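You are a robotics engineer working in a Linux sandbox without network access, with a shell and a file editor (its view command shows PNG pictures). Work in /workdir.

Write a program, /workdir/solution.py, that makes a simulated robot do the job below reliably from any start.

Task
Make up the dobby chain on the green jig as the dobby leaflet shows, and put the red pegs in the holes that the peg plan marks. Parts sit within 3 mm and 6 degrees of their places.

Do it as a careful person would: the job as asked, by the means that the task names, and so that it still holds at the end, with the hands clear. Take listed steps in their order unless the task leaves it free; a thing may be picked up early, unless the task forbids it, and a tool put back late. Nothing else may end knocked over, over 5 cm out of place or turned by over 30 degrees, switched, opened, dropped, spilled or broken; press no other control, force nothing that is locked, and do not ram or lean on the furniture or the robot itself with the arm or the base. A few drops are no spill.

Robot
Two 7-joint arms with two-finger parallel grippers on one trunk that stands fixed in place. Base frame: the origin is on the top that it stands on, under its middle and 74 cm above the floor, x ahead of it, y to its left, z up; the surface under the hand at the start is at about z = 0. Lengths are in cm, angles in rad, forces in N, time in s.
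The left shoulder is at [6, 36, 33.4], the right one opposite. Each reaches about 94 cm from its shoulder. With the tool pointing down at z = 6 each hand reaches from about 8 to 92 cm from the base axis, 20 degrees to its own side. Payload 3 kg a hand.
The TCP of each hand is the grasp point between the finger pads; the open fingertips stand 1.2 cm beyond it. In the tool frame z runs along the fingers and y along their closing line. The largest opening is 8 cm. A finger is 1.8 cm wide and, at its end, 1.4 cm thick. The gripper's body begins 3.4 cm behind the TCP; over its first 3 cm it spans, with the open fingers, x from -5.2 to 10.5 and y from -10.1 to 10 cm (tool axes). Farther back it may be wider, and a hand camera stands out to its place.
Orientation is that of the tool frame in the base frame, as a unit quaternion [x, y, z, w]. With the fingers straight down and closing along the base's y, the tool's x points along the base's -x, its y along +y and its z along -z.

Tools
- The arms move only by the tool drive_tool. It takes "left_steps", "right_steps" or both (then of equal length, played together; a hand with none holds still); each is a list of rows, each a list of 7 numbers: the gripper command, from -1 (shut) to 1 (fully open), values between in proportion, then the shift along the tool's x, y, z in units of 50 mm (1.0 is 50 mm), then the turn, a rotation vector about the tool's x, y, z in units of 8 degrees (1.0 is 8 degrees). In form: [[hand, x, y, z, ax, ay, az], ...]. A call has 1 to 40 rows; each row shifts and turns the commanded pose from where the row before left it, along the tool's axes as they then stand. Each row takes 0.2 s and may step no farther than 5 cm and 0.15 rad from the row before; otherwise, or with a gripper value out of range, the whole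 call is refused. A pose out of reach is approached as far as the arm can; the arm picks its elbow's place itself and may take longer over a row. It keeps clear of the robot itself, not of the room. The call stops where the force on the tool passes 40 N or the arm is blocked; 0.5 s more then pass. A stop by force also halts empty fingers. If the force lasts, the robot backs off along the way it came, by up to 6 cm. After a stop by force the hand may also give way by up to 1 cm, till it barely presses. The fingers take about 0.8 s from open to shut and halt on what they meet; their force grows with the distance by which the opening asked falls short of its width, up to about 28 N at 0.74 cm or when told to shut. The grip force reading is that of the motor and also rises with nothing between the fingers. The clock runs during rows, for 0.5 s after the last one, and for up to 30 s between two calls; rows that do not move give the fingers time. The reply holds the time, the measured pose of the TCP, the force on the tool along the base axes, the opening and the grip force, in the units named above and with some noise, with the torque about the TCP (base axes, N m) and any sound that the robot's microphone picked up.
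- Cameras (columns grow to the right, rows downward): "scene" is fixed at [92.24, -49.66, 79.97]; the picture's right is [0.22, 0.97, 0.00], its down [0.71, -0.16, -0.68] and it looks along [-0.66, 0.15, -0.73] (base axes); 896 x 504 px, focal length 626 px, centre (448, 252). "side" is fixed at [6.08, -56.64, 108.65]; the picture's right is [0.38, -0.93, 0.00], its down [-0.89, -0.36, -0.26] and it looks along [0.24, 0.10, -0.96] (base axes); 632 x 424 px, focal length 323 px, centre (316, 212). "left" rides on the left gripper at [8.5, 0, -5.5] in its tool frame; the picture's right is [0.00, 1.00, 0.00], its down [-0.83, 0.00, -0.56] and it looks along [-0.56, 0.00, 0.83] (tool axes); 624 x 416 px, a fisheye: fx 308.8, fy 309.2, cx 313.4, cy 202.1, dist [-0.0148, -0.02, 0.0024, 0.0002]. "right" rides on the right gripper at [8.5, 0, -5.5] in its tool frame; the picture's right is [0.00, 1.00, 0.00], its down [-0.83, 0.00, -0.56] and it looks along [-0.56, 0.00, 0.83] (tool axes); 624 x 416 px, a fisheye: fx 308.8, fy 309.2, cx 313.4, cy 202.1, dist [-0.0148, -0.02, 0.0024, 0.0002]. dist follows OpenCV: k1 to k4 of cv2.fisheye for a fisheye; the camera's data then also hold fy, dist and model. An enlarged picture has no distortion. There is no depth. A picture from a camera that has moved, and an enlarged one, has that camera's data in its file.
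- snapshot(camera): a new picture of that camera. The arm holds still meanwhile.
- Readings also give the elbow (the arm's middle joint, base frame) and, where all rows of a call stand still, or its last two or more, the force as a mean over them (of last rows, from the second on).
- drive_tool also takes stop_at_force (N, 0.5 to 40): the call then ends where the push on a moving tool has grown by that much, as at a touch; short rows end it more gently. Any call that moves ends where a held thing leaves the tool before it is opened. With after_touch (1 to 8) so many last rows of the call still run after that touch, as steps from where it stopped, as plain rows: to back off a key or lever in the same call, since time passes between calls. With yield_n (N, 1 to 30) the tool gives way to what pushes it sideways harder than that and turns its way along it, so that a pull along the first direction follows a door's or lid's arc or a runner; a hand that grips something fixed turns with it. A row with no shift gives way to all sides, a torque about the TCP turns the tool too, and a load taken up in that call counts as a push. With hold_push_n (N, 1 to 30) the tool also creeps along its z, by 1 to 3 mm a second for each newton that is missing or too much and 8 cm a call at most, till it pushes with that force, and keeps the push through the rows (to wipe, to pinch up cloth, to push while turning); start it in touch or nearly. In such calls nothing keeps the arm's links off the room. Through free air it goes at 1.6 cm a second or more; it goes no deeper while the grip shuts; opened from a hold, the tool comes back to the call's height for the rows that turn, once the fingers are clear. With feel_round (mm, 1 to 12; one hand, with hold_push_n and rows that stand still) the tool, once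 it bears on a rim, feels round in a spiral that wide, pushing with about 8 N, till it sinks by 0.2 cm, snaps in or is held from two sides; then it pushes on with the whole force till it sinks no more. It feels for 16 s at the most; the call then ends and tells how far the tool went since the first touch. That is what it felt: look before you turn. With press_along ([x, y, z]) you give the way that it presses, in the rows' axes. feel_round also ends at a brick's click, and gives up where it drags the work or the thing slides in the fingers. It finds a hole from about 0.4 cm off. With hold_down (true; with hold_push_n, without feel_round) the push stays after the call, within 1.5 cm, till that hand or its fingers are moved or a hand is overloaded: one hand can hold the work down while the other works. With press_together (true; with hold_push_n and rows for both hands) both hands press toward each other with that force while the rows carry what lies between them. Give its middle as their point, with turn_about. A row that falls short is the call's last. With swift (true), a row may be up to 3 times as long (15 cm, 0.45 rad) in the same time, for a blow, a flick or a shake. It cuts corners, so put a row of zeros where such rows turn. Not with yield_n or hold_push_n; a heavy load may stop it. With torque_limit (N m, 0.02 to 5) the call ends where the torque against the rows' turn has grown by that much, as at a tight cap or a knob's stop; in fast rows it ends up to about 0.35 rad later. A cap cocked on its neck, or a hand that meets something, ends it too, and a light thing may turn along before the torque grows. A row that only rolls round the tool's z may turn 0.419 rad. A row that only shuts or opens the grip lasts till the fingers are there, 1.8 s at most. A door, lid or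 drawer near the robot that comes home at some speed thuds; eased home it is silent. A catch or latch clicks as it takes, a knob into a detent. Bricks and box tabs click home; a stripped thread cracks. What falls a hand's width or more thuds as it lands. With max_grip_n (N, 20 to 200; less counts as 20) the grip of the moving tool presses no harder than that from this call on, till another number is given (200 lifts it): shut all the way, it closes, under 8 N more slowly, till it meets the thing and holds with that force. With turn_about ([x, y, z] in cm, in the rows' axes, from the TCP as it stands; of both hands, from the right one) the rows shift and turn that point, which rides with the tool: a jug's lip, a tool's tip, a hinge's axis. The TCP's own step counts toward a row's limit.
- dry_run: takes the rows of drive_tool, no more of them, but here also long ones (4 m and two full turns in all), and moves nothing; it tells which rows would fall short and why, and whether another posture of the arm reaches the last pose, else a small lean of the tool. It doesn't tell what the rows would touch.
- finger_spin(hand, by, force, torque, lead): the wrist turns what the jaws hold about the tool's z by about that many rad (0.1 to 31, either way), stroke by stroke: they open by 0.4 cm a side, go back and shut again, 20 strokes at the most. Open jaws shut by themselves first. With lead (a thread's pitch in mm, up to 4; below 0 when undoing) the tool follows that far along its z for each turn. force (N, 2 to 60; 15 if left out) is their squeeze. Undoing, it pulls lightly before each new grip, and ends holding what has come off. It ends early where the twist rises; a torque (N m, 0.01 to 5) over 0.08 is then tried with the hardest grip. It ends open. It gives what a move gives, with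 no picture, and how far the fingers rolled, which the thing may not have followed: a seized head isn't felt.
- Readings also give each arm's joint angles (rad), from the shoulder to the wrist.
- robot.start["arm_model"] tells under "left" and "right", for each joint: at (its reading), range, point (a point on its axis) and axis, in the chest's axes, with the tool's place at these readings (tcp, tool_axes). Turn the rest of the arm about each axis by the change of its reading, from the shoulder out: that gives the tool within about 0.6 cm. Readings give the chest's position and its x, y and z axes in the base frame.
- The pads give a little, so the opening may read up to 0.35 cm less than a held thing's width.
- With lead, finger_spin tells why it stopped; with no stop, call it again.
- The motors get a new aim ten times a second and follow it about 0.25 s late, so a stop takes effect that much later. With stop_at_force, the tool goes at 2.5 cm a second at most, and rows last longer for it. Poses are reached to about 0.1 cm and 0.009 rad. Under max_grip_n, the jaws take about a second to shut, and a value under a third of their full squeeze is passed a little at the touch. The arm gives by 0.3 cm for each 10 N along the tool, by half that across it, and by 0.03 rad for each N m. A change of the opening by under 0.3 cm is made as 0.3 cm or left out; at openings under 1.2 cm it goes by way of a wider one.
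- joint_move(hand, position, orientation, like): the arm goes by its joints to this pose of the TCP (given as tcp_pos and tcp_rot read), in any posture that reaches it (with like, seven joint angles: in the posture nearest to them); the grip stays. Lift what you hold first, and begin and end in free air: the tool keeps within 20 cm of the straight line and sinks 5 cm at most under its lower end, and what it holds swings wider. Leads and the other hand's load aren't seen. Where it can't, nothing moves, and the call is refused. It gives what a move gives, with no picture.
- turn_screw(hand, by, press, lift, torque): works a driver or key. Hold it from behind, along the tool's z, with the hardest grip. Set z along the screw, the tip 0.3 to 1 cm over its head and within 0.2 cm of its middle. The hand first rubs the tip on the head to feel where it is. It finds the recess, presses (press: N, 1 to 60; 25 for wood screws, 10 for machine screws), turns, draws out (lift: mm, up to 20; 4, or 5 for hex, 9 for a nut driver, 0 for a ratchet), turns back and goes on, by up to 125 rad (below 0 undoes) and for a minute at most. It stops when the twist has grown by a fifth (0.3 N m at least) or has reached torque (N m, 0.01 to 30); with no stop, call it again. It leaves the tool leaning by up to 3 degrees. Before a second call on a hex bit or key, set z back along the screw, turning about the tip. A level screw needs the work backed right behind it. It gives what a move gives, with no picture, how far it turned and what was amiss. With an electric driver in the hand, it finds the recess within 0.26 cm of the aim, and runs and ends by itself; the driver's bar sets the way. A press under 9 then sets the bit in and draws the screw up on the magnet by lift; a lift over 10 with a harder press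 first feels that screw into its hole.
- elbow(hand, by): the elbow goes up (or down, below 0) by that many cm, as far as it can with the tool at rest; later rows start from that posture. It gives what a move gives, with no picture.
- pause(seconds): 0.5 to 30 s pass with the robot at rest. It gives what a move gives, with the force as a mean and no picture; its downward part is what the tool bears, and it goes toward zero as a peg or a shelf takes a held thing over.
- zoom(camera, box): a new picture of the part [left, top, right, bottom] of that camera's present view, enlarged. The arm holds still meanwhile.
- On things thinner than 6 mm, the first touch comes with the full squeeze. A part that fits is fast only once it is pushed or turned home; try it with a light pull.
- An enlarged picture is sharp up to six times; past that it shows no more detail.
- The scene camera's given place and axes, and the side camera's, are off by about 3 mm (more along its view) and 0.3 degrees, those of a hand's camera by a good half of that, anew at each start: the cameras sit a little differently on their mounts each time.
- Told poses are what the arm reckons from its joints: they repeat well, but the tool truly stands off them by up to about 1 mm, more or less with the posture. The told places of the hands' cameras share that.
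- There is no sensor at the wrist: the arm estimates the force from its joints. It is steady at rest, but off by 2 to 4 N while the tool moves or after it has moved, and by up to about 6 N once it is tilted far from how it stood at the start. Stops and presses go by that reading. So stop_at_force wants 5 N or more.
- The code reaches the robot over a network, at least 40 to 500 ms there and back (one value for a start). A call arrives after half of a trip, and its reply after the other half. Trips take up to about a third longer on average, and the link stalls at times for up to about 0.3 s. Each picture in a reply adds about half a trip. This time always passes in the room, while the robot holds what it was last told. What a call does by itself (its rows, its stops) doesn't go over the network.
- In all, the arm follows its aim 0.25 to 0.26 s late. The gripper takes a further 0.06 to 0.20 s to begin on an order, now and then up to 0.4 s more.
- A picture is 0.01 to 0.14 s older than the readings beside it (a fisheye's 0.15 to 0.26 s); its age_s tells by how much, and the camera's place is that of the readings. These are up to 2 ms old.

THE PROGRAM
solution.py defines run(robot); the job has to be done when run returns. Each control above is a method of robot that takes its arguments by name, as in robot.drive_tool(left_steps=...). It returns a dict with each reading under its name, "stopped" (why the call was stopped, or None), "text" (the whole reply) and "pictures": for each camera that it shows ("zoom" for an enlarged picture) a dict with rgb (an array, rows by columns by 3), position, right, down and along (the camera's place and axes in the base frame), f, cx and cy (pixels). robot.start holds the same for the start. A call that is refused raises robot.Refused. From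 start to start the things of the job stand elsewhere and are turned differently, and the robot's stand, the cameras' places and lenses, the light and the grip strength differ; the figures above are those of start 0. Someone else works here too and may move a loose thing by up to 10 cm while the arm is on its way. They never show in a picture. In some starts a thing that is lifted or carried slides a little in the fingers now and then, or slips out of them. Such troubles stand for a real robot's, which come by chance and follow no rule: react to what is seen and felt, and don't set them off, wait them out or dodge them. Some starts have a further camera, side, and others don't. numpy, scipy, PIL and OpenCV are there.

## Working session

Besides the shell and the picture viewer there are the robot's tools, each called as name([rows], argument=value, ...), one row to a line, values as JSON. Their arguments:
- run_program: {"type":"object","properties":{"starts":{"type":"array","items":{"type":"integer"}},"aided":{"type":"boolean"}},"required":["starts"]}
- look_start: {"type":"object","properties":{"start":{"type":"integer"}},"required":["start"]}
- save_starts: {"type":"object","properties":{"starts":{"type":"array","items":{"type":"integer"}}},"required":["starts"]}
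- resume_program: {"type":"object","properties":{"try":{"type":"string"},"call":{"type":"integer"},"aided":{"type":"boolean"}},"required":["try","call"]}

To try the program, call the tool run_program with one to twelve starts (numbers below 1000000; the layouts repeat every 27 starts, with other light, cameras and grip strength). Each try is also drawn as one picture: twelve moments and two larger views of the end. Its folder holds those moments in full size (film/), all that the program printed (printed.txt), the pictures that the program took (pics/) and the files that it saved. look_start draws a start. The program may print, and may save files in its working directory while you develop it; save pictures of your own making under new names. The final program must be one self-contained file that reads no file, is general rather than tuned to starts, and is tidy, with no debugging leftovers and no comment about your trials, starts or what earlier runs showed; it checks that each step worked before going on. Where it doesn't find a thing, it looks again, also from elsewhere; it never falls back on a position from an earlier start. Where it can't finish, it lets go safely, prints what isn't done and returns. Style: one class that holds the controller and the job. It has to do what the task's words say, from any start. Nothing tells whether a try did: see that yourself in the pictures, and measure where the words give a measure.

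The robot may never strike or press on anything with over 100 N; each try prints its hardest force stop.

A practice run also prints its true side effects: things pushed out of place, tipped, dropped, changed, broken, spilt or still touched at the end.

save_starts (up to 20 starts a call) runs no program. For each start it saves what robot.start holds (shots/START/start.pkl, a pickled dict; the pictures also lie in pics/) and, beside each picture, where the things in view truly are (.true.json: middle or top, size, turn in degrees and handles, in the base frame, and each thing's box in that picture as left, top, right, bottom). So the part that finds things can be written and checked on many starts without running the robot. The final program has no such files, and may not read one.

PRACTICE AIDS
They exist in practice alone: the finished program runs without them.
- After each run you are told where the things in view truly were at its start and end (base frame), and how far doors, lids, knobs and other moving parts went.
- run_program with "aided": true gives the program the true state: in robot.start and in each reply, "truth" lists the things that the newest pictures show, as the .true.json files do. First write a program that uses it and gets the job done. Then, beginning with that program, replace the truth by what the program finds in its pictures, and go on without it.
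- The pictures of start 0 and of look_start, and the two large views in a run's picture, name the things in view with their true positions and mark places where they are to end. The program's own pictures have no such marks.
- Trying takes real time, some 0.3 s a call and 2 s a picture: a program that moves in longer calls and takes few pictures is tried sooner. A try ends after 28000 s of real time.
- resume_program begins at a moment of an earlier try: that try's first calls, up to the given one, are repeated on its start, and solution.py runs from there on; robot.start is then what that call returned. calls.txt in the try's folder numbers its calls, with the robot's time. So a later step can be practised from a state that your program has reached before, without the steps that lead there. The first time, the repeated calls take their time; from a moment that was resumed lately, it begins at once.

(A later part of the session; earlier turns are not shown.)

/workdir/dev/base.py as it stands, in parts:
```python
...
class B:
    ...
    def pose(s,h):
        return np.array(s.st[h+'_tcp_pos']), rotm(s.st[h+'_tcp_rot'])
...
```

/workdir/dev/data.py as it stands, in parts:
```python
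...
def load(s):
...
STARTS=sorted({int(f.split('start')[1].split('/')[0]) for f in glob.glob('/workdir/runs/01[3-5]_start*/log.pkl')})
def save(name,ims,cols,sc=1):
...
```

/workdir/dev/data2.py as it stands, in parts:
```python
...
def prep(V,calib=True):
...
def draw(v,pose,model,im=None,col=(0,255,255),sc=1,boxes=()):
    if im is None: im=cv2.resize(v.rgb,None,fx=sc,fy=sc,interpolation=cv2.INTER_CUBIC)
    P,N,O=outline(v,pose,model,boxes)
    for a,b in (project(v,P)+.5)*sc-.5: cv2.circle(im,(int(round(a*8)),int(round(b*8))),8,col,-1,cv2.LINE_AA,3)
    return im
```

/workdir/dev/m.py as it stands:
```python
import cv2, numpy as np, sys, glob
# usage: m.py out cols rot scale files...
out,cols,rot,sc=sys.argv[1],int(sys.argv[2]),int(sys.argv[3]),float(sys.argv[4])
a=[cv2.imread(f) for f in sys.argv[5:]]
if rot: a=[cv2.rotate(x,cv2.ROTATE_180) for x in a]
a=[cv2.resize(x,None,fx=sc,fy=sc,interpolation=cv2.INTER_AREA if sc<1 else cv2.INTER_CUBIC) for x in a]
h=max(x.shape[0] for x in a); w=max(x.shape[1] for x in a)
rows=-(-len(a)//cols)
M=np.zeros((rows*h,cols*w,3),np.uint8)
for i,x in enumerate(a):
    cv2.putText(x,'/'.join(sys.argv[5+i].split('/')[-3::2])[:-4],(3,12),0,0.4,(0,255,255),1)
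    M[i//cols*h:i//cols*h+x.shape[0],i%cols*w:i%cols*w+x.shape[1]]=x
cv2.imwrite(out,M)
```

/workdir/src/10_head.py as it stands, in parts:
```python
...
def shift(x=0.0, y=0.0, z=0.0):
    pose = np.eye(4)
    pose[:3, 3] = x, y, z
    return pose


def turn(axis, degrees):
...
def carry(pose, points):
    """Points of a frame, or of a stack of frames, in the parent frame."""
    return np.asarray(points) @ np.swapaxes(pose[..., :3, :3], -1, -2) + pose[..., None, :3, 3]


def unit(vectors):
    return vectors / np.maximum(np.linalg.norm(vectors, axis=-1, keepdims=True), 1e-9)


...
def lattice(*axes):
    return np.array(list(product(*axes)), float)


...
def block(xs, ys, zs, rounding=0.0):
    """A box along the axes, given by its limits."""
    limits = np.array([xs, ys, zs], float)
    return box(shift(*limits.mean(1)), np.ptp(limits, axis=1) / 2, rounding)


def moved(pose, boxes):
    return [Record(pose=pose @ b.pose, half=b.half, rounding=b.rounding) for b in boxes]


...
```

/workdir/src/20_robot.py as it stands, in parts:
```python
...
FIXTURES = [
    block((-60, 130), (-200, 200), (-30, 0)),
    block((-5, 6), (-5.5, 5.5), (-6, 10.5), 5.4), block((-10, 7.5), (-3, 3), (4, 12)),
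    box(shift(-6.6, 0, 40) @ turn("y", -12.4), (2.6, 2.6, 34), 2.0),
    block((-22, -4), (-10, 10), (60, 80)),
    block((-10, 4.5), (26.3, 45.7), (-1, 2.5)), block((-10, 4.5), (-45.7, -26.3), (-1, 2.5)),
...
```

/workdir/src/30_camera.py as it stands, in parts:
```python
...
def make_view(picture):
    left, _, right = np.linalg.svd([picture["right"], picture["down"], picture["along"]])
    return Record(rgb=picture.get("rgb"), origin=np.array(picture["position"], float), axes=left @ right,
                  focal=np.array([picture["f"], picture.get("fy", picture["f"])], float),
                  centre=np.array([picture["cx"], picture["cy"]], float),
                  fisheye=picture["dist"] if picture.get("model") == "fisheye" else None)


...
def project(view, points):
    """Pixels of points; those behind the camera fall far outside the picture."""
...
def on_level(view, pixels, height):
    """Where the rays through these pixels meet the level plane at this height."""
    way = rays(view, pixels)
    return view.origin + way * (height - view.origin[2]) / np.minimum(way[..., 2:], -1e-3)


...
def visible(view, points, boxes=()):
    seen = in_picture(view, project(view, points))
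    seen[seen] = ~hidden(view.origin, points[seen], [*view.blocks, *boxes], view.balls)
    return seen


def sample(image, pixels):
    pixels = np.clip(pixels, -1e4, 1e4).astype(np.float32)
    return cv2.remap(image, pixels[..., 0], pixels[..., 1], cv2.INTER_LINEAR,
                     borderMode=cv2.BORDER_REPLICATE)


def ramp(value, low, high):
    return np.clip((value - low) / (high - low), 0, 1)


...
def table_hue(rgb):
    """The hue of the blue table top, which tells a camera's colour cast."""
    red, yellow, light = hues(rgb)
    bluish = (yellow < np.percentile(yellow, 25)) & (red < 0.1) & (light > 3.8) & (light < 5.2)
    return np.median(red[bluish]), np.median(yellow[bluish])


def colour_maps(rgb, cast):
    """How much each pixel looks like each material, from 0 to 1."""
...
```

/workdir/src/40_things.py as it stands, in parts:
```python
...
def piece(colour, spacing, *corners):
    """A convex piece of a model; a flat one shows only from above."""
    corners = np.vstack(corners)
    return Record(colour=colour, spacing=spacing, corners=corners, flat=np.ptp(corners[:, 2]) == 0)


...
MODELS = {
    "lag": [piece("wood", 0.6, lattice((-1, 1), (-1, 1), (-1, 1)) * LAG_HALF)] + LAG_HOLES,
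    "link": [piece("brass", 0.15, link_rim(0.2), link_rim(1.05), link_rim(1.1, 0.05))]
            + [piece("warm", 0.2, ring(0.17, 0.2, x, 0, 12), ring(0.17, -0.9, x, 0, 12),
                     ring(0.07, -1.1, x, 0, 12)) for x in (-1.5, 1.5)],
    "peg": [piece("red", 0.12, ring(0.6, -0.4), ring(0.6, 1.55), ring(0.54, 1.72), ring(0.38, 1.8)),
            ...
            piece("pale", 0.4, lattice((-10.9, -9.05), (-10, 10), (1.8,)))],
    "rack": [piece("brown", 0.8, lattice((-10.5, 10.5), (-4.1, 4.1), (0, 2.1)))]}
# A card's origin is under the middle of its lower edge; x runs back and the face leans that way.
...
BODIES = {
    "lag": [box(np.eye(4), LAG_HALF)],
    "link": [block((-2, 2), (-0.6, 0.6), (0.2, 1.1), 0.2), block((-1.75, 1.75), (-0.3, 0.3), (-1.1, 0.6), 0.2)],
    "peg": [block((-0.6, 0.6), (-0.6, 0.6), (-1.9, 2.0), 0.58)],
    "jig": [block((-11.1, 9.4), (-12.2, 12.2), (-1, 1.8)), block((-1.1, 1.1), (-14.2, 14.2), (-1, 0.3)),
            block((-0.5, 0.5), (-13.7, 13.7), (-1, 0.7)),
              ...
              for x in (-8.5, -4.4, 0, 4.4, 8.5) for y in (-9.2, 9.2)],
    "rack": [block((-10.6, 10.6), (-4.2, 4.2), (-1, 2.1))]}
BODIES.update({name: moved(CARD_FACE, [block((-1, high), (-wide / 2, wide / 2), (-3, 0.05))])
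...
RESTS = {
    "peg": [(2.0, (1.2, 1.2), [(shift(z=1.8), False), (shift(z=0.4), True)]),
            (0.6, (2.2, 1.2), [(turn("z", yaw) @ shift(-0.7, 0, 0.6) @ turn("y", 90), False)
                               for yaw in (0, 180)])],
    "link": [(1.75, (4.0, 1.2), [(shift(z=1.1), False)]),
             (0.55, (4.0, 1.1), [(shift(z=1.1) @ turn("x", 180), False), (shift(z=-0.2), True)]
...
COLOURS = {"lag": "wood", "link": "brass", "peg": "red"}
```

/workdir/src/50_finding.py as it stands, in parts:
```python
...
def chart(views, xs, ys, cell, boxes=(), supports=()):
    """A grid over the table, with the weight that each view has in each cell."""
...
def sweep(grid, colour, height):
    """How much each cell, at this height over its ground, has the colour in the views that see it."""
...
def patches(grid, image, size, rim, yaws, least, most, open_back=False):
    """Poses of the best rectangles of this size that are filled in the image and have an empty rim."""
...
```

View /workdir/dev/v.png

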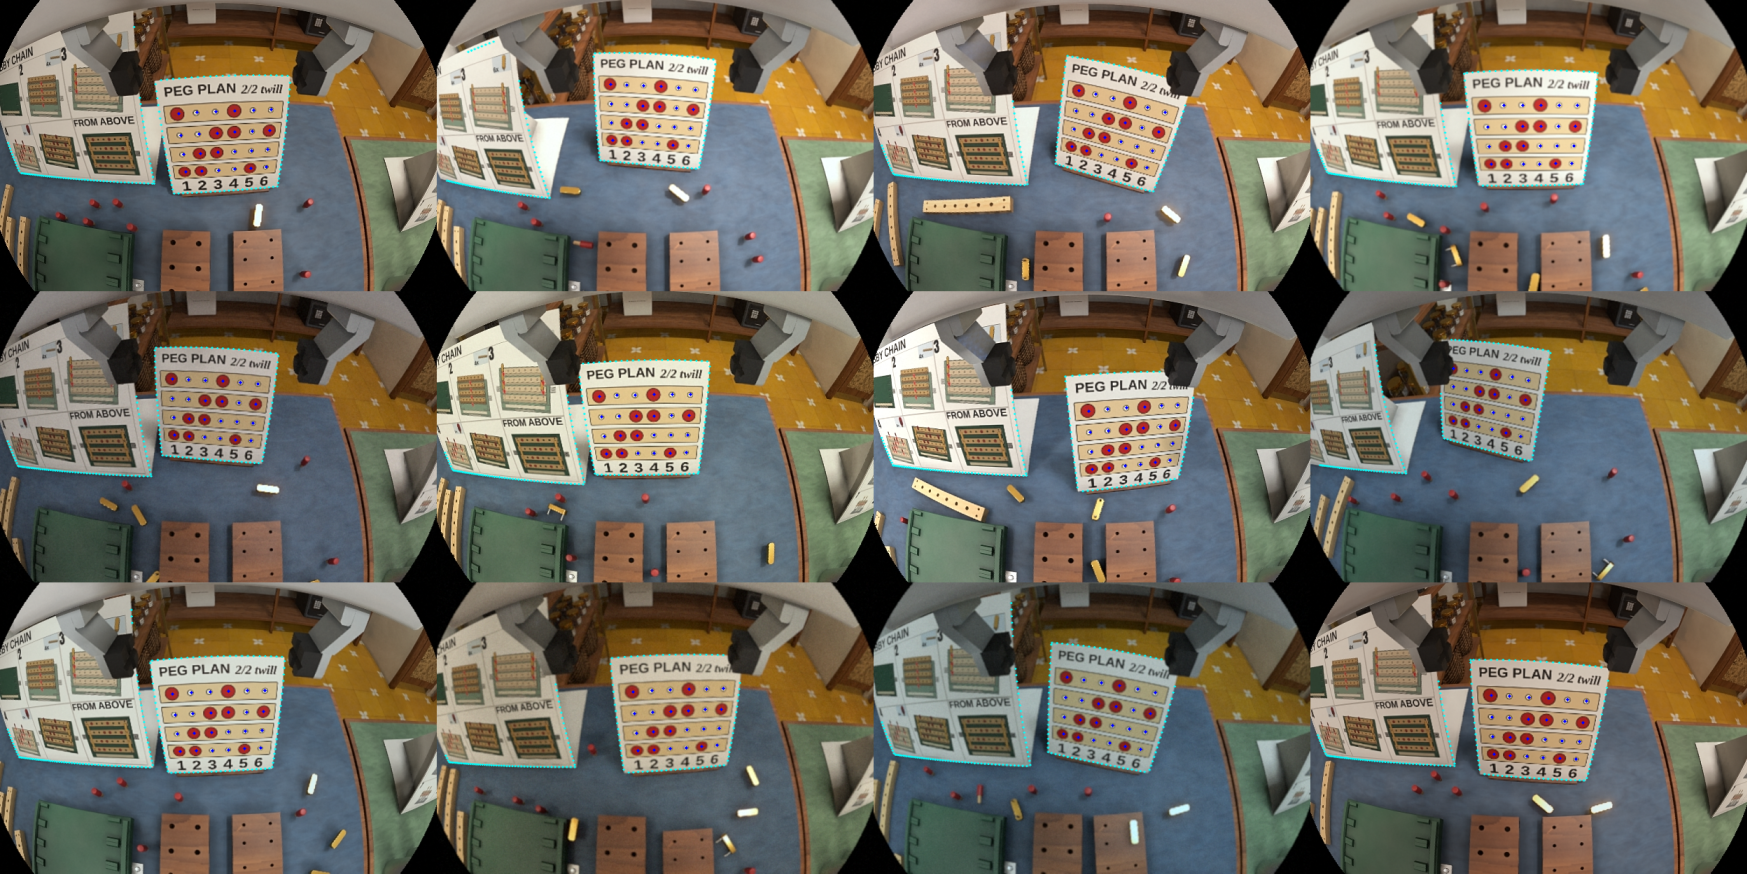

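```bash
cd /workdir; cat > dev/o7.py <<'E'
exec(open('/workdir/dev/data2.py').read())
F=pickle.load(open('/workdir/dev/fixed.pkl','rb'))
D=[]
for s in (0,1,6,13):
    V,T=load(s); prep(V); D.append(([v for v in V if v.fisheye is not None],F[s]))
print([t for t in T if 'link' not in t['name'] and 'peg' not in t['name']][:9])
for k in (0,1):
  for a,b,h in [(10.5,4.1,2.1),(10.5,4.3,2.1),(10.5,4.5,2.1),(10.3,4.3,2.1),(10.0,4.3,2.1),(10.0,4.0,2.1),(10.0,4.0,2.4),(10.2,4.1,1.8),(10.0,4.0,1.8),(10,4.25,2),(10,4,2)]:
    M=[piece("brown", 0.8, lattice((-a, a), (-b, b), (0, h)))]
    print(k,a,b,h,np.array([fit(W,f['racks'][k],M,(1,1,0,0,0,4),(0.6,0.3,0.2),FIXTURES[1:]).quality for W,f in D]))
E
python3 dev/o7.py
```

```text
[{'name': 'dobby lag', 'centre': [20.6, 25.0, 0.9], 'size': [21.6, 2.6, 1.8], 'yaw': 17.0, 'tilt': 0, 'foot_top_z': [0.0, 1.8]}, {'name': 'dobby lag', 'centre': [46.6, 10.0, 0.9], 'size': [21.6, 2.6, 1.8], 'yaw': -102.0, 'tilt': 0, 'foot_top_z': [0.0, 1.8]}, {'name': 'dobby lag', 'centre': [28.1, 36.3, 0.9], 'size': [21.6, 2.6, 1.8], 'yaw': -11.0, 'tilt': 0, 'foot_top_z': [0.0, 1.8]}, {'name': 'dobby lag', 'centre': [31.1, 45.9, 0.9], 'size': [21.6, 2.6, 1.8], 'yaw': 4.0, 'tilt': 0, 'foot_top_z': [0.0, 1.8]}]
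0 10.5 4.1 2.1 [0.43 0.43 0.38 0.46]
0 10.5 4.3 2.1 [0.32 0.33 0.3  0.35]
0 10.5 4.5 2.1 [0.32 0.3  0.28 0.34]
0 10.3 4.3 2.1 [0.3  0.31 0.27 0.32]
0 10.0 4.3 2.1 [0.26 0.27 0.25 0.29]
0 10.0 4.0 2.1 [0.36 0.36 0.33 0.43]
0 10.0 4.0 2.4 [0.37 0.4  0.37 0.41]
0 10.2 4.1 1.8 [0.3  0.31 0.29 0.37]
0 10.0 4.0 1.8 [0.27 0.28 0.27 0.34]
0 10 4.25 2 [0.3  0.3  0.27 0.3 ]
0 10 4 2 [0.33 0.33 0.31 0.4 ]
1 10.5 4.1 2.1 [0.4  0.39 0.38 0.39]
1 10.5 4.3 2.1 [0.37 0.33 0.31 0.36]
1 10.5 4.5 2.1 [0.36 0.31 0.3  0.36]
1 10.3 4.3 2.1 [0.34 0.31 0.3  0.34]
1 10.0 4.3 2.1 [0.3  0.29 0.26 0.31]
1 10.0 4.0 2.1 [0.42 0.39 0.37 0.41]
1 10.0 4.0 2.4 [0.38 0.37 0.35 0.35]
1 10.2 4.1 1.8 [0.33 0.3  0.31 0.33]
1 10.0 4.0 1.8 [0.35 0.33 0.32 0.34]
1 10 4.25 2 [0.28 0.3  0.27 0.28]
1 10 4 2 [0.41 0.37 0.36 0.4 ]
```

```bash
cd /workdir; cat >> dev/o7.py <<'E'
E
python3 - <<'E'
s=open('/workdir/dev/o7.py').read()
s=s[:s.index('print([t')]+'''
from scipy.optimize import minimize
for k in (0,1):
  def c(p):
    a,b,h=p
    M=[piece("brown", 0.8, lattice((-a, a), (-b, b), (0, h)))]
    return -np.mean([fit(W,f['racks'][k],M,(1,1,0,0,0,4),(0.6,0.25),FIXTURES[1:]).quality for W,f in D[:2]])
  r=minimize(c,[10.4,4.0,2.2],method='Nelder-Mead',options=dict(maxfev=40,initial_simplex=[[10.4,4,2.2],[10.2,4,2.2],[10.4,3.8,2.2],[10.4,4,2.5]])); print(r.x,r.fun)
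'''
open('/workdir/dev/o7.py','w').write(s)
E
python3 dev/o7.py
```

```text
[10.48  3.98  2.3 ] -0.47269300027750044
[10.46  3.86  2.32] -0.546625808388612
```

```bash
cd /workdir; python3 - <<'E'
p='src/40_things.py'; s=open(p).read()
s=s.replace("lattice((-10.5, 10.5), (-4.1, 4.1), (0, 2.1))","lattice((-10.5, 10.5), (-3.95, 3.95), (0, 2.3))")
s=s.replace("block((-10.6, 10.6), (-4.2, 4.2), (-1, 2.1))","block((-10.6, 10.6), (-4.05, 4.05), (-1, 2.35))")
open(p,'w').write(s)
E
cat > dev/o8.py <<'E'
exec(open('/workdir/dev/data2.py').read())
F=pickle.load(open('/workdir/dev/fixed.pkl','rb'))
yaw=lambda T: np.degrees(np.arctan2(T[1,0],T[0,0])).round(1)
RESTS['lag']=[(1.8,(21.6,2.6),[(shift(z=0.9),False)])]
def guesses(views,kind,xs,ys,boxes,supports,most):
    cell=0.3 if kind=='lag' else 0.2
    grid=chart(views,xs,ys,cell,boxes,supports); found=[]
    for height,size,rests in RESTS[kind]:
        image=sweep(grid,COLOURS[kind],height)
        yaws=range(0,180,3 if kind=='lag' else 180 if size[0]==size[1] else 15)
        for spot in patches(grid,image,size,0.6,yaws,0.2,most):
            near=[v for v in views if visible(v,spot[None,:3,3]+(0,0,height),boxes)[0] and unit(v.origin-spot[:3,3])[2]>0.5]
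            for n,(rest,holes) in enumerate(rests):
                if holes and spot[2,3]<1: continue
                f=fit(near,spot@rest,MODELS[kind],(0.4,0.4,0.15,0,0,8*(size[0]>size[1])),(0.7,0.3),boxes)
                f.state=(height,n); f.n=len(near); found.append(f)
    return sorted(found,key=lambda f:-f.quality)
for s in [int(a) for a in sys.argv[1:]] or STARTS:
    V,T=load(s); e=prep(V); t=time.time(); f=F[s]; J=f['jig']; jx,jy=J[:2,3]
    W=[v for v in V if v.fisheye is not None and v.tag!='high']
    racks=[fit(W,p,MODELS['rack'],(1,1,0,0,0,4),(1.0,0.4),FIXTURES[1:]).pose for p in f['racks']]
    sup=moved(J,BODIES['jig'][:2])+[b for r in racks for b in moved(r,BODIES['rack'])]
    boxes=FIXTURES[1:]+sup+[b for n,c in f['cards'].items() for b in moved(c,BODIES[n])]
    for kind,N in (('lag',4),('link',6),('peg',10)):
        G=guesses(W,kind,(jx-35,jx+28),(jy-55,jy+46),boxes,sup,N+3); kept=[]
        for g in G:
            o=[k for k in kept if np.linalg.norm((k.pose-g.pose)[:2,3])<(1.5 if kind=='peg' else 2)]
            if o:
                if not hasattr(o[0],'second') and (g.state!=o[0].state): o[0].second=(g.state,round(float(g.quality),2))
            else: kept.append(g)
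        tr=[x for x in T if kind in x['name']]; txt=''; errs=[]
        for g in kept[:N]:
            d=[np.linalg.norm(np.array(x['centre'])-g.pose[:3,3]) for x in tr]; x=tr[int(np.argmin(d))]
            if min(d)<0.3: errs.append(min(d))
            if (min(d)>0.3 and (kind!='peg' or min(d)<2)) or g.quality<0.33 or x['tilt'] not in(0,) and min(d)<2: txt+=f"\n     {g.pose[:3,3]} {g.state} q{g.quality:.2f} n{g.n} 2nd{getattr(g,'second','')} | {x['centre']} {x['tilt']} d{min(d):.2f}"
        print(s,kind,f'ok {len(errs)}/{len(tr)} err {np.mean(errs):.2f}',np.array([g.quality for g in kept[:N]]),np.array([g.quality for g in kept[N:N+2]]),txt)
    print('   t',round(time.time()-t,1))
E
python3 dev/o8.py 0 1 4 6
```

```text
0 lag ok 4/4 err 0.10 [0.68 0.66 0.64 0.59] [0.26 0.09] 
0 link ok 5/6 err 0.23 [0.58 0.56 0.55 0.53 0.53 0.53] [0.35 0.32] 
     [ 28.58 -77.35   1.17] (1.75, 0) q0.58 n5 2nd((0.55, 0), 0.54) | [28.3, -77.2, 1.1] 0 d0.33
0 peg ok 6/6 err 0.20 [0.57 0.57 0.56 0.56 0.56 0.55 0.54 0.54 0.53 0.5 ] [0.19] 
     [ 18.55 -32.53   0.59] (0.6, 1) q0.50 n6 2nd((0.6, 0), 0.35) | [18.4, -32.4, 0.6] 90 d0.20
   t 11.5
1 lag ok 4/4 err 0.20 [0.6  0.59 0.56 0.52] [0.18 0.16] 
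1 link ok 6/6 err 0.20 [0.6  0.55 0.54 0.5  0.47 0.44] [0.41 0.36] 
     [19.95 -2.41  0.72] (0.55, 3) q0.50 n6 2nd((0.55, 2), 0.37) | [19.8, -2.4, 0.6] 90 d0.19
     [31.57 -7.43  0.8 ] (0.55, 3) q0.47 n7 2nd((0.55, 0), 0.37) | [31.5, -7.4, 0.6] 90 d0.22
1 peg ok 6/6 err 0.15 [0.56 0.55 0.55 0.54 0.54 0.54 0.53 0.52 0.51 0.5 ] [0.24 0.24] 
     [41.79 -7.82  0.62] (0.6, 1) q0.52 n6 2nd((0.6, 0), 0.44) | [41.7, -7.8, 0.6] 90 d0.10
   t 11.9
4 lag ok 4/4 err 0.17 [0.64 0.64 0.63 0.54] [0.16 0.12] 
4 link ok 6/6 err 0.15 [0.57 0.57 0.54 0.49 0.49 0.48] [0.42 0.42] 
     [ 37.08 -49.02   1.22] (0.55, 0) q0.57 n7 2nd((1.75, 0), 0.45) | [37.1, -49.0, 1.1] 180 d0.12
4 peg ok 6/6 err 0.15 [0.56 0.56 0.55 0.53 0.53 0.52 0.52 0.49 0.47 0.45] [0.24 0.23] 
   t 11.1
6 lag ok 4/4 err 0.11 [0.61 0.57 0.55 0.54] [0.18 0.14] 
6 link ok 6/6 err 0.21 [0.52 0.51 0.5  0.49 0.47 0.46] [0.45 0.44] 
     [39.35 -7.83  0.7 ] (0.55, 2) q0.46 n8 2nd((0.55, 0), 0.39) | [39.3, -7.7, 0.6] 90 d0.17
6 peg ok 6/6 err 0.18 [0.56 0.55 0.55 0.53 0.53 0.53 0.52 0.52 0.5  0.5 ] [0.21 0.18] 
   t 11.2
```

```bash
cd /workdir; python3 - <<'E'
p='dev/o8.py'; s=open(p).read()
s=s.replace("f.state=(height,n);","f.fill=fill(near,f.pose,kind,boxes); f.edge=f.quality; f.quality*=ramp(f.fill,0,0.7); f.state=(height,n);")
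s=s.replace("def guesses","""def fill(views,pose,kind,boxes):
    corners=MODELS[kind][0].corners; middle=corners.mean(0)
    points=carry(pose,middle+0.5*(corners-middle)); v=[sample(w.maps[COLOURS[kind]],project(w,points)[None])[0][visible(w,points,boxes)] for w in views]
    return np.concatenate(v+[[0]]).mean()
def guesses""")
s=s.replace("np.array([g.quality for g in kept[N:N+2]]),txt)","[(g.pose[:3,3]-J[:3,3],round(float(g.edge),2),round(float(g.fill),2)) for g in kept[N:N+2] if g.quality>0.22],'minfill %.2f'%min(g.fill for g in kept[:N]),txt)")
s=s.replace("if (min(d)>0.3 and","if (min(d)>0.45 and").replace("if min(d)<0.3:","if min(d)<0.45:")
s=s.replace("""    print('   t'""","""        if kind=='lag':
            L=[b for g in kept[:4] for b in moved(g.pose,BODIES['lag'])]; boxes=boxes+L; sup=sup+L
    #print('   t'""").replace("    #print('   t'","    #print('   t'")
s=s.replace("""        if kind=='lag':
            L""","""        if kind=='lag':
            L""")
s=s.replace("        print(s,kind","        if kind!='lag' or len(errs)<4: print(s,kind")
open(p,'w').write(s)
E
(python3 dev/o8.py 0 1 4 6 9 11 > /tmp/a.txt &  python3 dev/o8.py 13 15 16 17 21 22 > /tmp/b.txt; wait; cat /tmp/a.txt /tmp/b.txt)
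```

```text
0 link ok 6/6 err 0.24 [0.58 0.56 0.55 0.53 0.53 0.53] [] minfill 0.93 
0 peg ok 6/6 err 0.20 [0.57 0.57 0.56 0.56 0.56 0.55 0.54 0.54 0.53 0.5 ] [] minfill 0.97 
     [ 18.55 -32.53   0.59] (0.6, 1) q0.50 n6 2nd((0.6, 0), 0.35) | [18.4, -32.4, 0.6] 90 d0.20
1 link ok 6/6 err 0.20 [0.6  0.55 0.54 0.5  0.47 0.44] [(array([-9.77,  6.78,  1.42]), 0.34, 0.89), (array([-9.82, -1.58,  1.67]), 0.34, 0.9)] minfill 0.78 
     [19.95 -2.41  0.72] (0.55, 3) q0.50 n6 2nd((0.55, 2), 0.37) | [19.8, -2.4, 0.6] 90 d0.19
     [31.57 -7.43  0.8 ] (0.55, 3) q0.47 n7 2nd((0.55, 0), 0.37) | [31.5, -7.4, 0.6] 90 d0.22
1 peg ok 6/6 err 0.15 [0.56 0.55 0.55 0.54 0.54 0.54 0.53 0.52 0.51 0.5 ] [(array([ 18.78, -37.43,   1.2 ]), 0.24, 0.78), (array([  4.68, -46.4 ,   1.05]), 0.24, 0.76)] minfill 0.94 
     [41.79 -7.82  0.62] (0.6, 1) q0.52 n6 2nd((0.6, 0), 0.44) | [41.7, -7.8, 0.6] 90 d0.10
4 link ok 6/6 err 0.15 [0.57 0.57 0.54 0.49 0.49 0.48] [(array([-9.93,  1.48,  1.84]), 0.42, 0.8), (array([-9.96, -1.38,  1.75]), 0.42, 0.78)] minfill 0.82 
     [ 37.08 -49.02   1.22] (0.55, 0) q0.57 n7 2nd((1.75, 0), 0.45) | [37.1, -49.0, 1.1] 180 d0.12
4 peg ok 6/6 err 0.15 [0.56 0.56 0.55 0.53 0.53 0.52 0.52 0.49 0.47 0.45] [(array([-20.05, -35.  ,   0.98]), 0.23, 0.78)] minfill 0.97 
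6 link ok 6/6 err 0.21 [0.52 0.51 0.5  0.49 0.47 0.46] [(array([-9.86,  8.05,  1.98]), 0.45, 0.89), (array([-9.87,  1.9 ,  1.97]), 0.44, 0.8)] minfill 0.78 
     [39.35 -7.83  0.7 ] (0.55, 2) q0.46 n8 2nd((0.55, 0), 0.39) | [39.3, -7.7, 0.6] 90 d0.17
6 peg ok 6/6 err 0.18 [0.56 0.55 0.55 0.53 0.53 0.53 0.52 0.52 0.5  0.5 ] [] minfill 1.00 
9 link ok 6/6 err 0.09 [0.56 0.56 0.52 0.52 0.51 0.48] [] minfill 0.84 
     [ 33.54 -49.4    1.1 ] (0.55, 0) q0.56 n6 2nd((0.55, 2), 0.45) | [33.5, -49.4, 1.1] 180 d0.04
     [ 23.83 -59.57   1.18] (0.55, 0) q0.56 n4 2nd((0.55, 2), 0.5) | [23.7, -59.6, 1.1] 180 d0.16
9 peg ok 6/6 err 0.11 [0.56 0.56 0.56 0.55 0.55 0.55 0.54 0.54 0.53 0.52] [(array([ 22.38, -45.05,   0.85]), 0.26, 0.87)] minfill 0.99 
11 link ok 6/6 err 0.17 [0.55 0.54 0.53 0.52 0.51 0.49] [(array([-9.88, -7.69,  1.8 ]), 0.46, 0.71), (array([-9.91,  1.31,  1.81]), 0.45, 0.8)] minfill 0.81 
     [ 45.08 -52.7    0.72] (0.55, 2) q0.55 n6 2nd((0.55, 0), 0.39) | [45.1, -52.6, 0.6] 90 d0.16
     [ 20.   -56.16   1.1 ] (0.55, 0) q0.49 n7 2nd((0.55, 3), 0.44) | [19.9, -56.1, 1.1] 180 d0.12
11 peg ok 6/6 err 0.15 [0.59 0.58 0.56 0.56 0.56 0.56 0.55 0.55 0.55 0.55] [(array([  2.43, -29.22,   0.95]), 0.26, 0.76), (array([  2.29, -25.94,   0.73]), 0.25, 0.7)] minfill 0.98 
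     [ 18.79 -32.     0.7 ] (0.6, 0) q0.55 n6 2nd((0.6, 1), 0.4) | [18.8, -31.9, 0.6] 90 d0.14
13 link ok 6/6 err 0.11 [0.58 0.56 0.54 0.53 0.51 0.5 ] [(array([-9.87,  4.69,  1.66]), 0.42, 0.78), (array([19.5 , -7.21,  1.28]), 0.38, 0.7)] minfill 0.84 
     [ 46.69 -21.29   1.04] (0.55, 0) q0.56 n5 2nd((0.55, 3), 0.42) | [46.7, -21.3, 1.1] 180 d0.06
13 peg ok 6/6 err 0.08 [0.59 0.59 0.57 0.53 0.52 0.51 0.49 0.49 0.49 0.47] [(array([ 12.97, -42.69,   0.85]), 0.31, 0.83)] minfill 0.99 
15 link ok 5/6 err 0.09 [0.48 0.48 0.48 0.44 0.44 0.41] [(array([-10.06,  -4.16,   1.56]), 0.41, 0.77), (array([ -2.33, -14.12,   0.99]), 0.39, 0.84)] minfill 0.66 
     [ 35.31 -33.01   0.66] (0.55, 3) q0.48 n6 2nd((0.55, 0), 0.37) | [35.3, -32.9, 0.6] 90 d0.13
     [23.56  8.57  3.12] (0.55, 0) q0.41 n7 2nd((0.55, 1), 0.39) | [16.2, -5.5, 1.1] 0 d16.00
15 peg ok 6/6 err 0.09 [0.57 0.56 0.54 0.53 0.53 0.52 0.51 0.51 0.5  0.47] [(array([ 20.12, -44.66,   1.04]), 0.28, 0.86)] minfill 0.97 
16 link ok 6/6 err 0.22 [0.61 0.55 0.53 0.53 0.52 0.51] [(array([-10.09,  -1.59,   1.42]), 0.35, 0.71), (array([-26.87, -11.  ,   1.11]), 0.26, 0.68)] minfill 0.92 
16 peg ok 6/6 err 0.16 [0.59 0.58 0.57 0.57 0.56 0.56 0.56 0.55 0.55 0.54] [(array([  4.36, -16.64,   1.31]), 0.26, 0.8)] minfill 0.99 
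17 link ok 6/6 err 0.18 [0.5  0.49 0.48 0.48 0.46 0.44] [] minfill 0.83 
     [ 38.43 -42.14   0.71] (0.55, 2) q0.44 n7 2nd((0.55, 3), 0.32) | [38.4, -42.1, 0.6] 90 d0.12
17 peg ok 6/6 err 0.23 [0.55 0.53 0.52 0.52 0.52 0.52 0.51 0.51 0.51 0.5 ] [] minfill 1.00 
21 link ok 6/6 err 0.16 [0.53 0.53 0.51 0.49 0.48 0.46] [(array([-9.9 ,  1.39,  3.15]), 0.37, 0.65), (array([-10.06,  -4.13,   1.56]), 0.34, 0.7)] minfill 0.86 
     [28.37 -8.9   1.27] (0.55, 0) q0.51 n8 2nd((0.55, 2), 0.4) | [28.4, -8.9, 1.1] 180 d0.17
     [44.39 -7.1   1.22] (0.55, 0) q0.48 n5 2nd((0.55, 3), 0.39) | [44.4, -7.1, 1.1] 180 d0.12
21 peg ok 6/6 err 0.20 [0.53 0.52 0.52 0.52 0.51 0.51 0.51 0.5  0.48 0.44] [] minfill 0.99 
22 link ok 6/6 err 0.14 [0.59 0.58 0.55 0.51 0.49 0.46] [(array([-9.88, -4.19,  1.92]), 0.44, 0.67), (array([-9.87,  6.76,  1.96]), 0.36, 0.58)] minfill 0.88 
22 peg ok 6/6 err 0.16 [0.58 0.53 0.53 0.51 0.51 0.5  0.49 0.48 0.48 0.47] [(array([ -6.08, -16.76,   1.29]), 0.26, 0.87)] minfill 0.98 
```

```bash
cd /workdir; python3 dev/m.py dev/v.png 4 0 0.7 runs/008_start1/pics/0*_zoom.png; cat runs/008_start1/pics/005_zoom.json
```

```text
{"position": [33.04, -0.98, 21.97], "right": [-0.0034, 1.0, -0.0005], "down": [1.0, 0.0034, 0.0034], "along": [0.0034, -0.0005, -1.0], "f": 1030.8, "cx": 313.4, "cy": 316.0, "age_s": 0.202}
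```

View /workdir/dev/v.png

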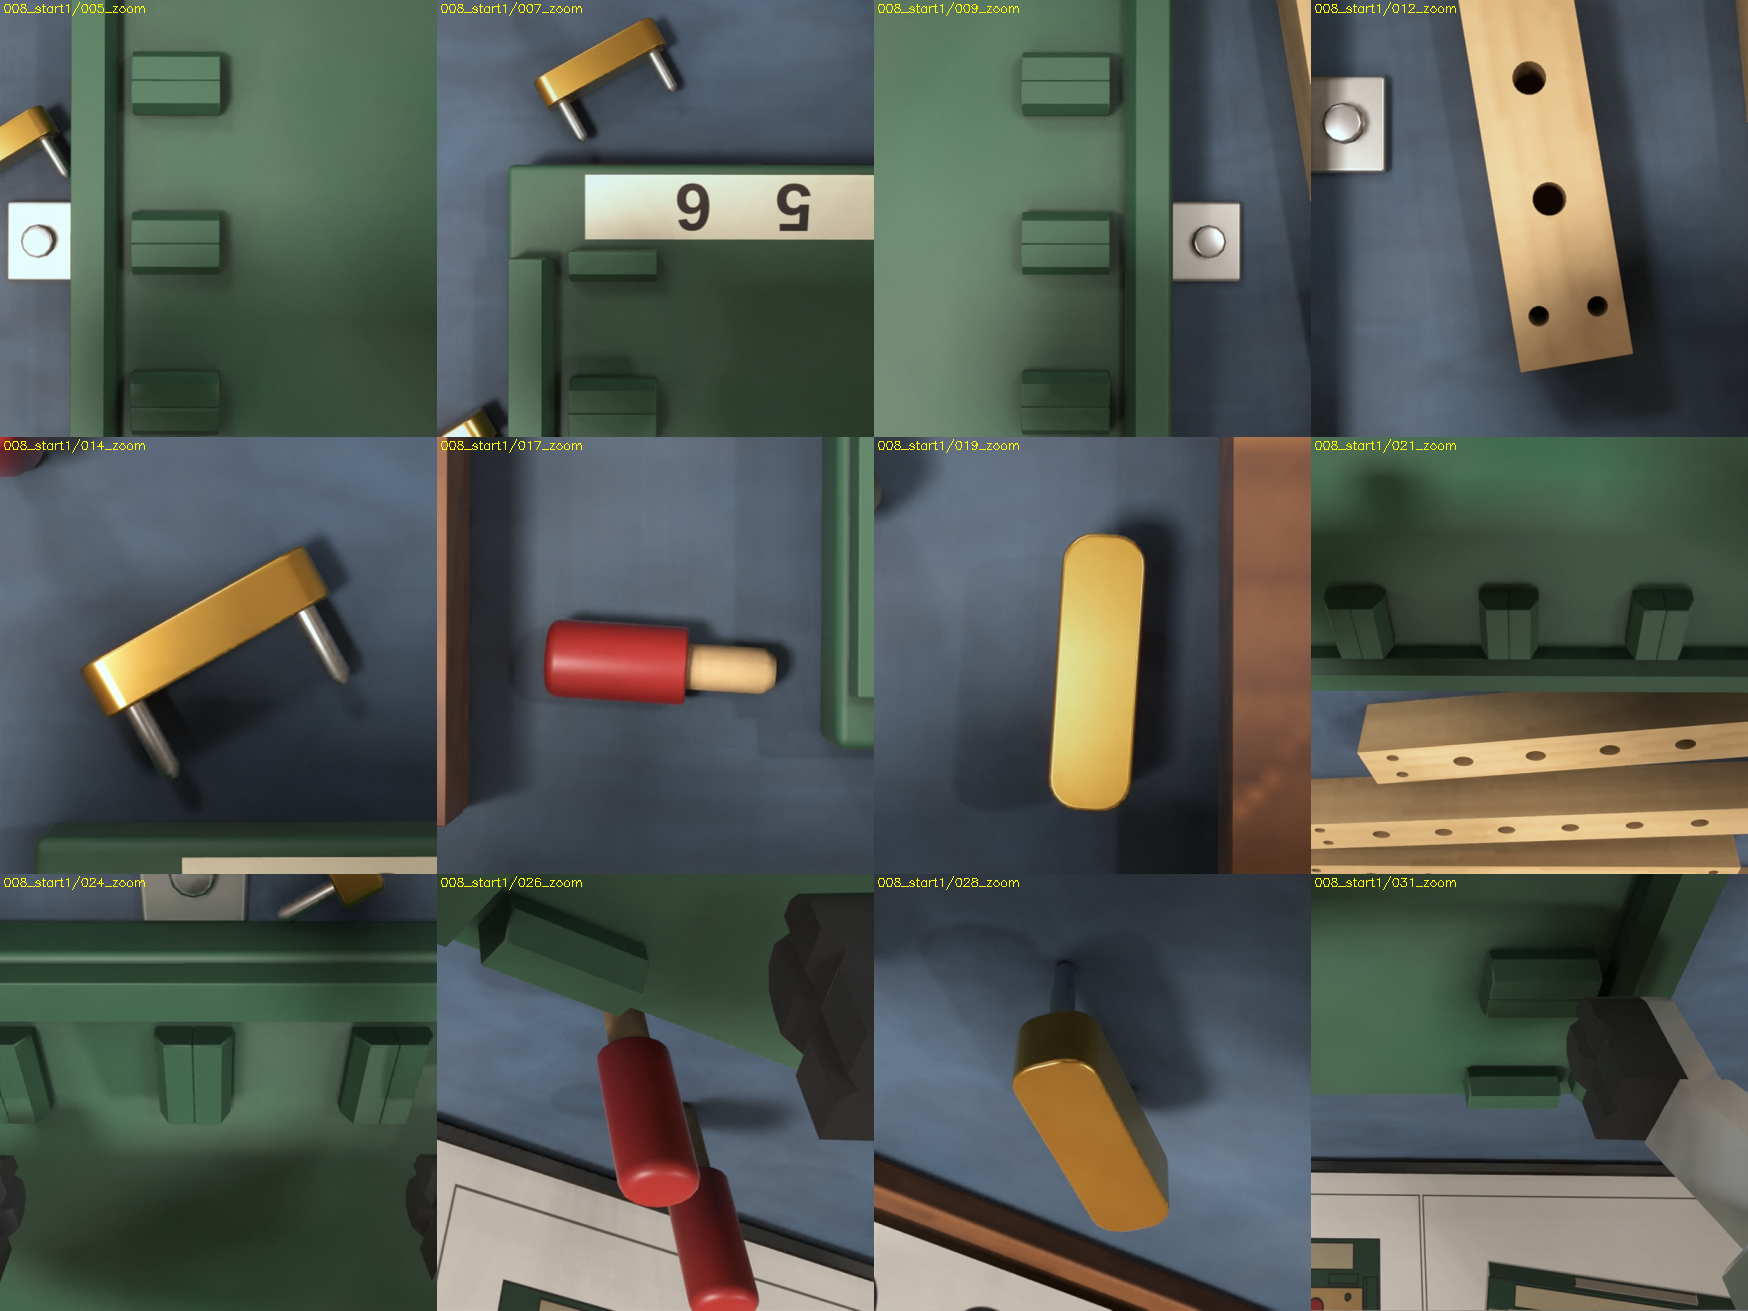

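```bash
cd /workdir; cat > dev/o9.py <<'E'
exec(open('/workdir/dev/data2.py').read())
import json
V,T=load(1)
print([(t['name'][6:],t['centre'],t['yaw'],t['tilt'],t['size']) for t in T if 'lag' not in t['name']][:12])
def Z(n):
    p=json.load(open(f'runs/008_start1/pics/{n:03d}_zoom.json')); p['rgb']=cv2.imread(f'runs/008_start1/pics/{n:03d}_zoom.png')[...,::-1].copy()
    v=make_view(p); v.maps=colour_maps(v.rgb,cast); v.smooth=cv2.GaussianBlur(v.rgb.astype(np.float32),(0,0),0.7); v.blocks=[]; v.balls=[]; return v
cast=table_hue(cv2.imread('runs/008_start1/pics/019_zoom.png')[...,::-1].copy())
ims=[]
def best(v,kind,poses,free):
    F=[fit([v],p,MODELS[kind],free,(0.8,0.3,0.12,0.06)) for p in poses]; f=max(F,key=lambda f:f.quality); print(kind,f.pose[:3,3],f.pose[:3,2],f.quality)
    ims.append(draw(v,f.pose,MODELS[kind])[60:560,80:560]); return f
best(Z(14),'link',[shift(19.8,-2.4,0.6)@turn('z',a)@turn('x',90) for a in range(0,360,20)],(.5,.5,0,0,0,15))
best(Z(17),'peg',[shift(41.7,-7.8,0.6)@turn('z',a)@turn('y',90) for a in range(0,360,20)],(.5,.5,0,0,0,15))
for n in (19,28):
    v=Z(n); c=on_level(v,v.centre,1.8); t=min([t for t in T if 'link' in t['name']],key=lambda t:np.linalg.norm(t['centre']-c))
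    best(v,'link',[shift(*t['centre'])@turn('z',t['yaw']+90)],(.5,.5,0,0,0,15))
v=Z(26); c=on_level(v,(300,330),2.5)
best(v,'peg',[shift(c[0]+a,c[1]+b,1.8) for a in(-.5,0,.5) for b in (-.5,0,.5)],(.5,.5,0,0,0,0))
v=Z(12); c=on_level(v,v.centre,1.8); t=min([t for t in T if 'lag' in t['name']],key=lambda t:np.linalg.norm(t['centre']-c))
best(v,'lag',[shift(*t['centre'])@turn('z',t['yaw'])],(.5,.5,0.2,0,0,5))
save('dev/v.png',ims,3,1.3)
E
python3 dev/o9.py
```

```text
[('link', [19.8, -2.4, 0.6], 32.0, 90, [1.2, 4.0, 2.2]), ('link', [27.0, -37.1, 1.1], -58.0, 0, [1.2, 4.0, 2.2]), ('link', [30.9, -32.5, 1.1], -94.0, 0, [1.2, 4.0, 2.2]), ('link', [31.5, -7.4, 0.6], 29.0, 90, [1.2, 4.0, 2.2]), ('link', [50.9, -24.3, 1.1], -41.0, 0, [1.2, 4.0, 2.2]), ('link', [51.0, -4.8, 1.1], 179.0, 0, [1.2, 4.0, 2.2]), ('peg', [41.7, -7.8, 0.6], -4.0, 90, [1.2, 1.2, 3.6]), ('peg', [44.3, 1.0, 1.8], -56.0, 0, [1.2, 1.2, 3.6]), ('peg', [15.1, 6.9, 1.8], 131.0, 0, [1.2, 1.2, 3.6]), ('peg', [8.4, -8.8, 1.8], 136.0, 0, [1.2, 1.2, 3.6]), ('peg', [16.4, -5.6, 1.8], 104.0, 0, [1.2, 1.2, 3.6]), ('peg', [47.1, 4.7, 1.8], -4.0, 0, [1.2, 1.2, 3.6])]
link [20.06 -2.31  0.6 ] [-0.87 -0.49  0.  ] 0.3355766993010087
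peg [41.84 -7.8   0.6 ] [-0.06 -1.    0.  ] 0.46577695516037343
link [ 31.12 -32.42   1.1 ] [0. 0. 1.] 0.40191276667129433
link [ 51.25 -24.13   1.1 ] [0. 0. 1.] 0.2968224624727498
peg [44.61  1.36  1.8 ] [0. 0. 1.] 0.30994642089258106
lag [32.4  31.59  0.9 ] [0. 0. 1.] 0.6026431047399274
```

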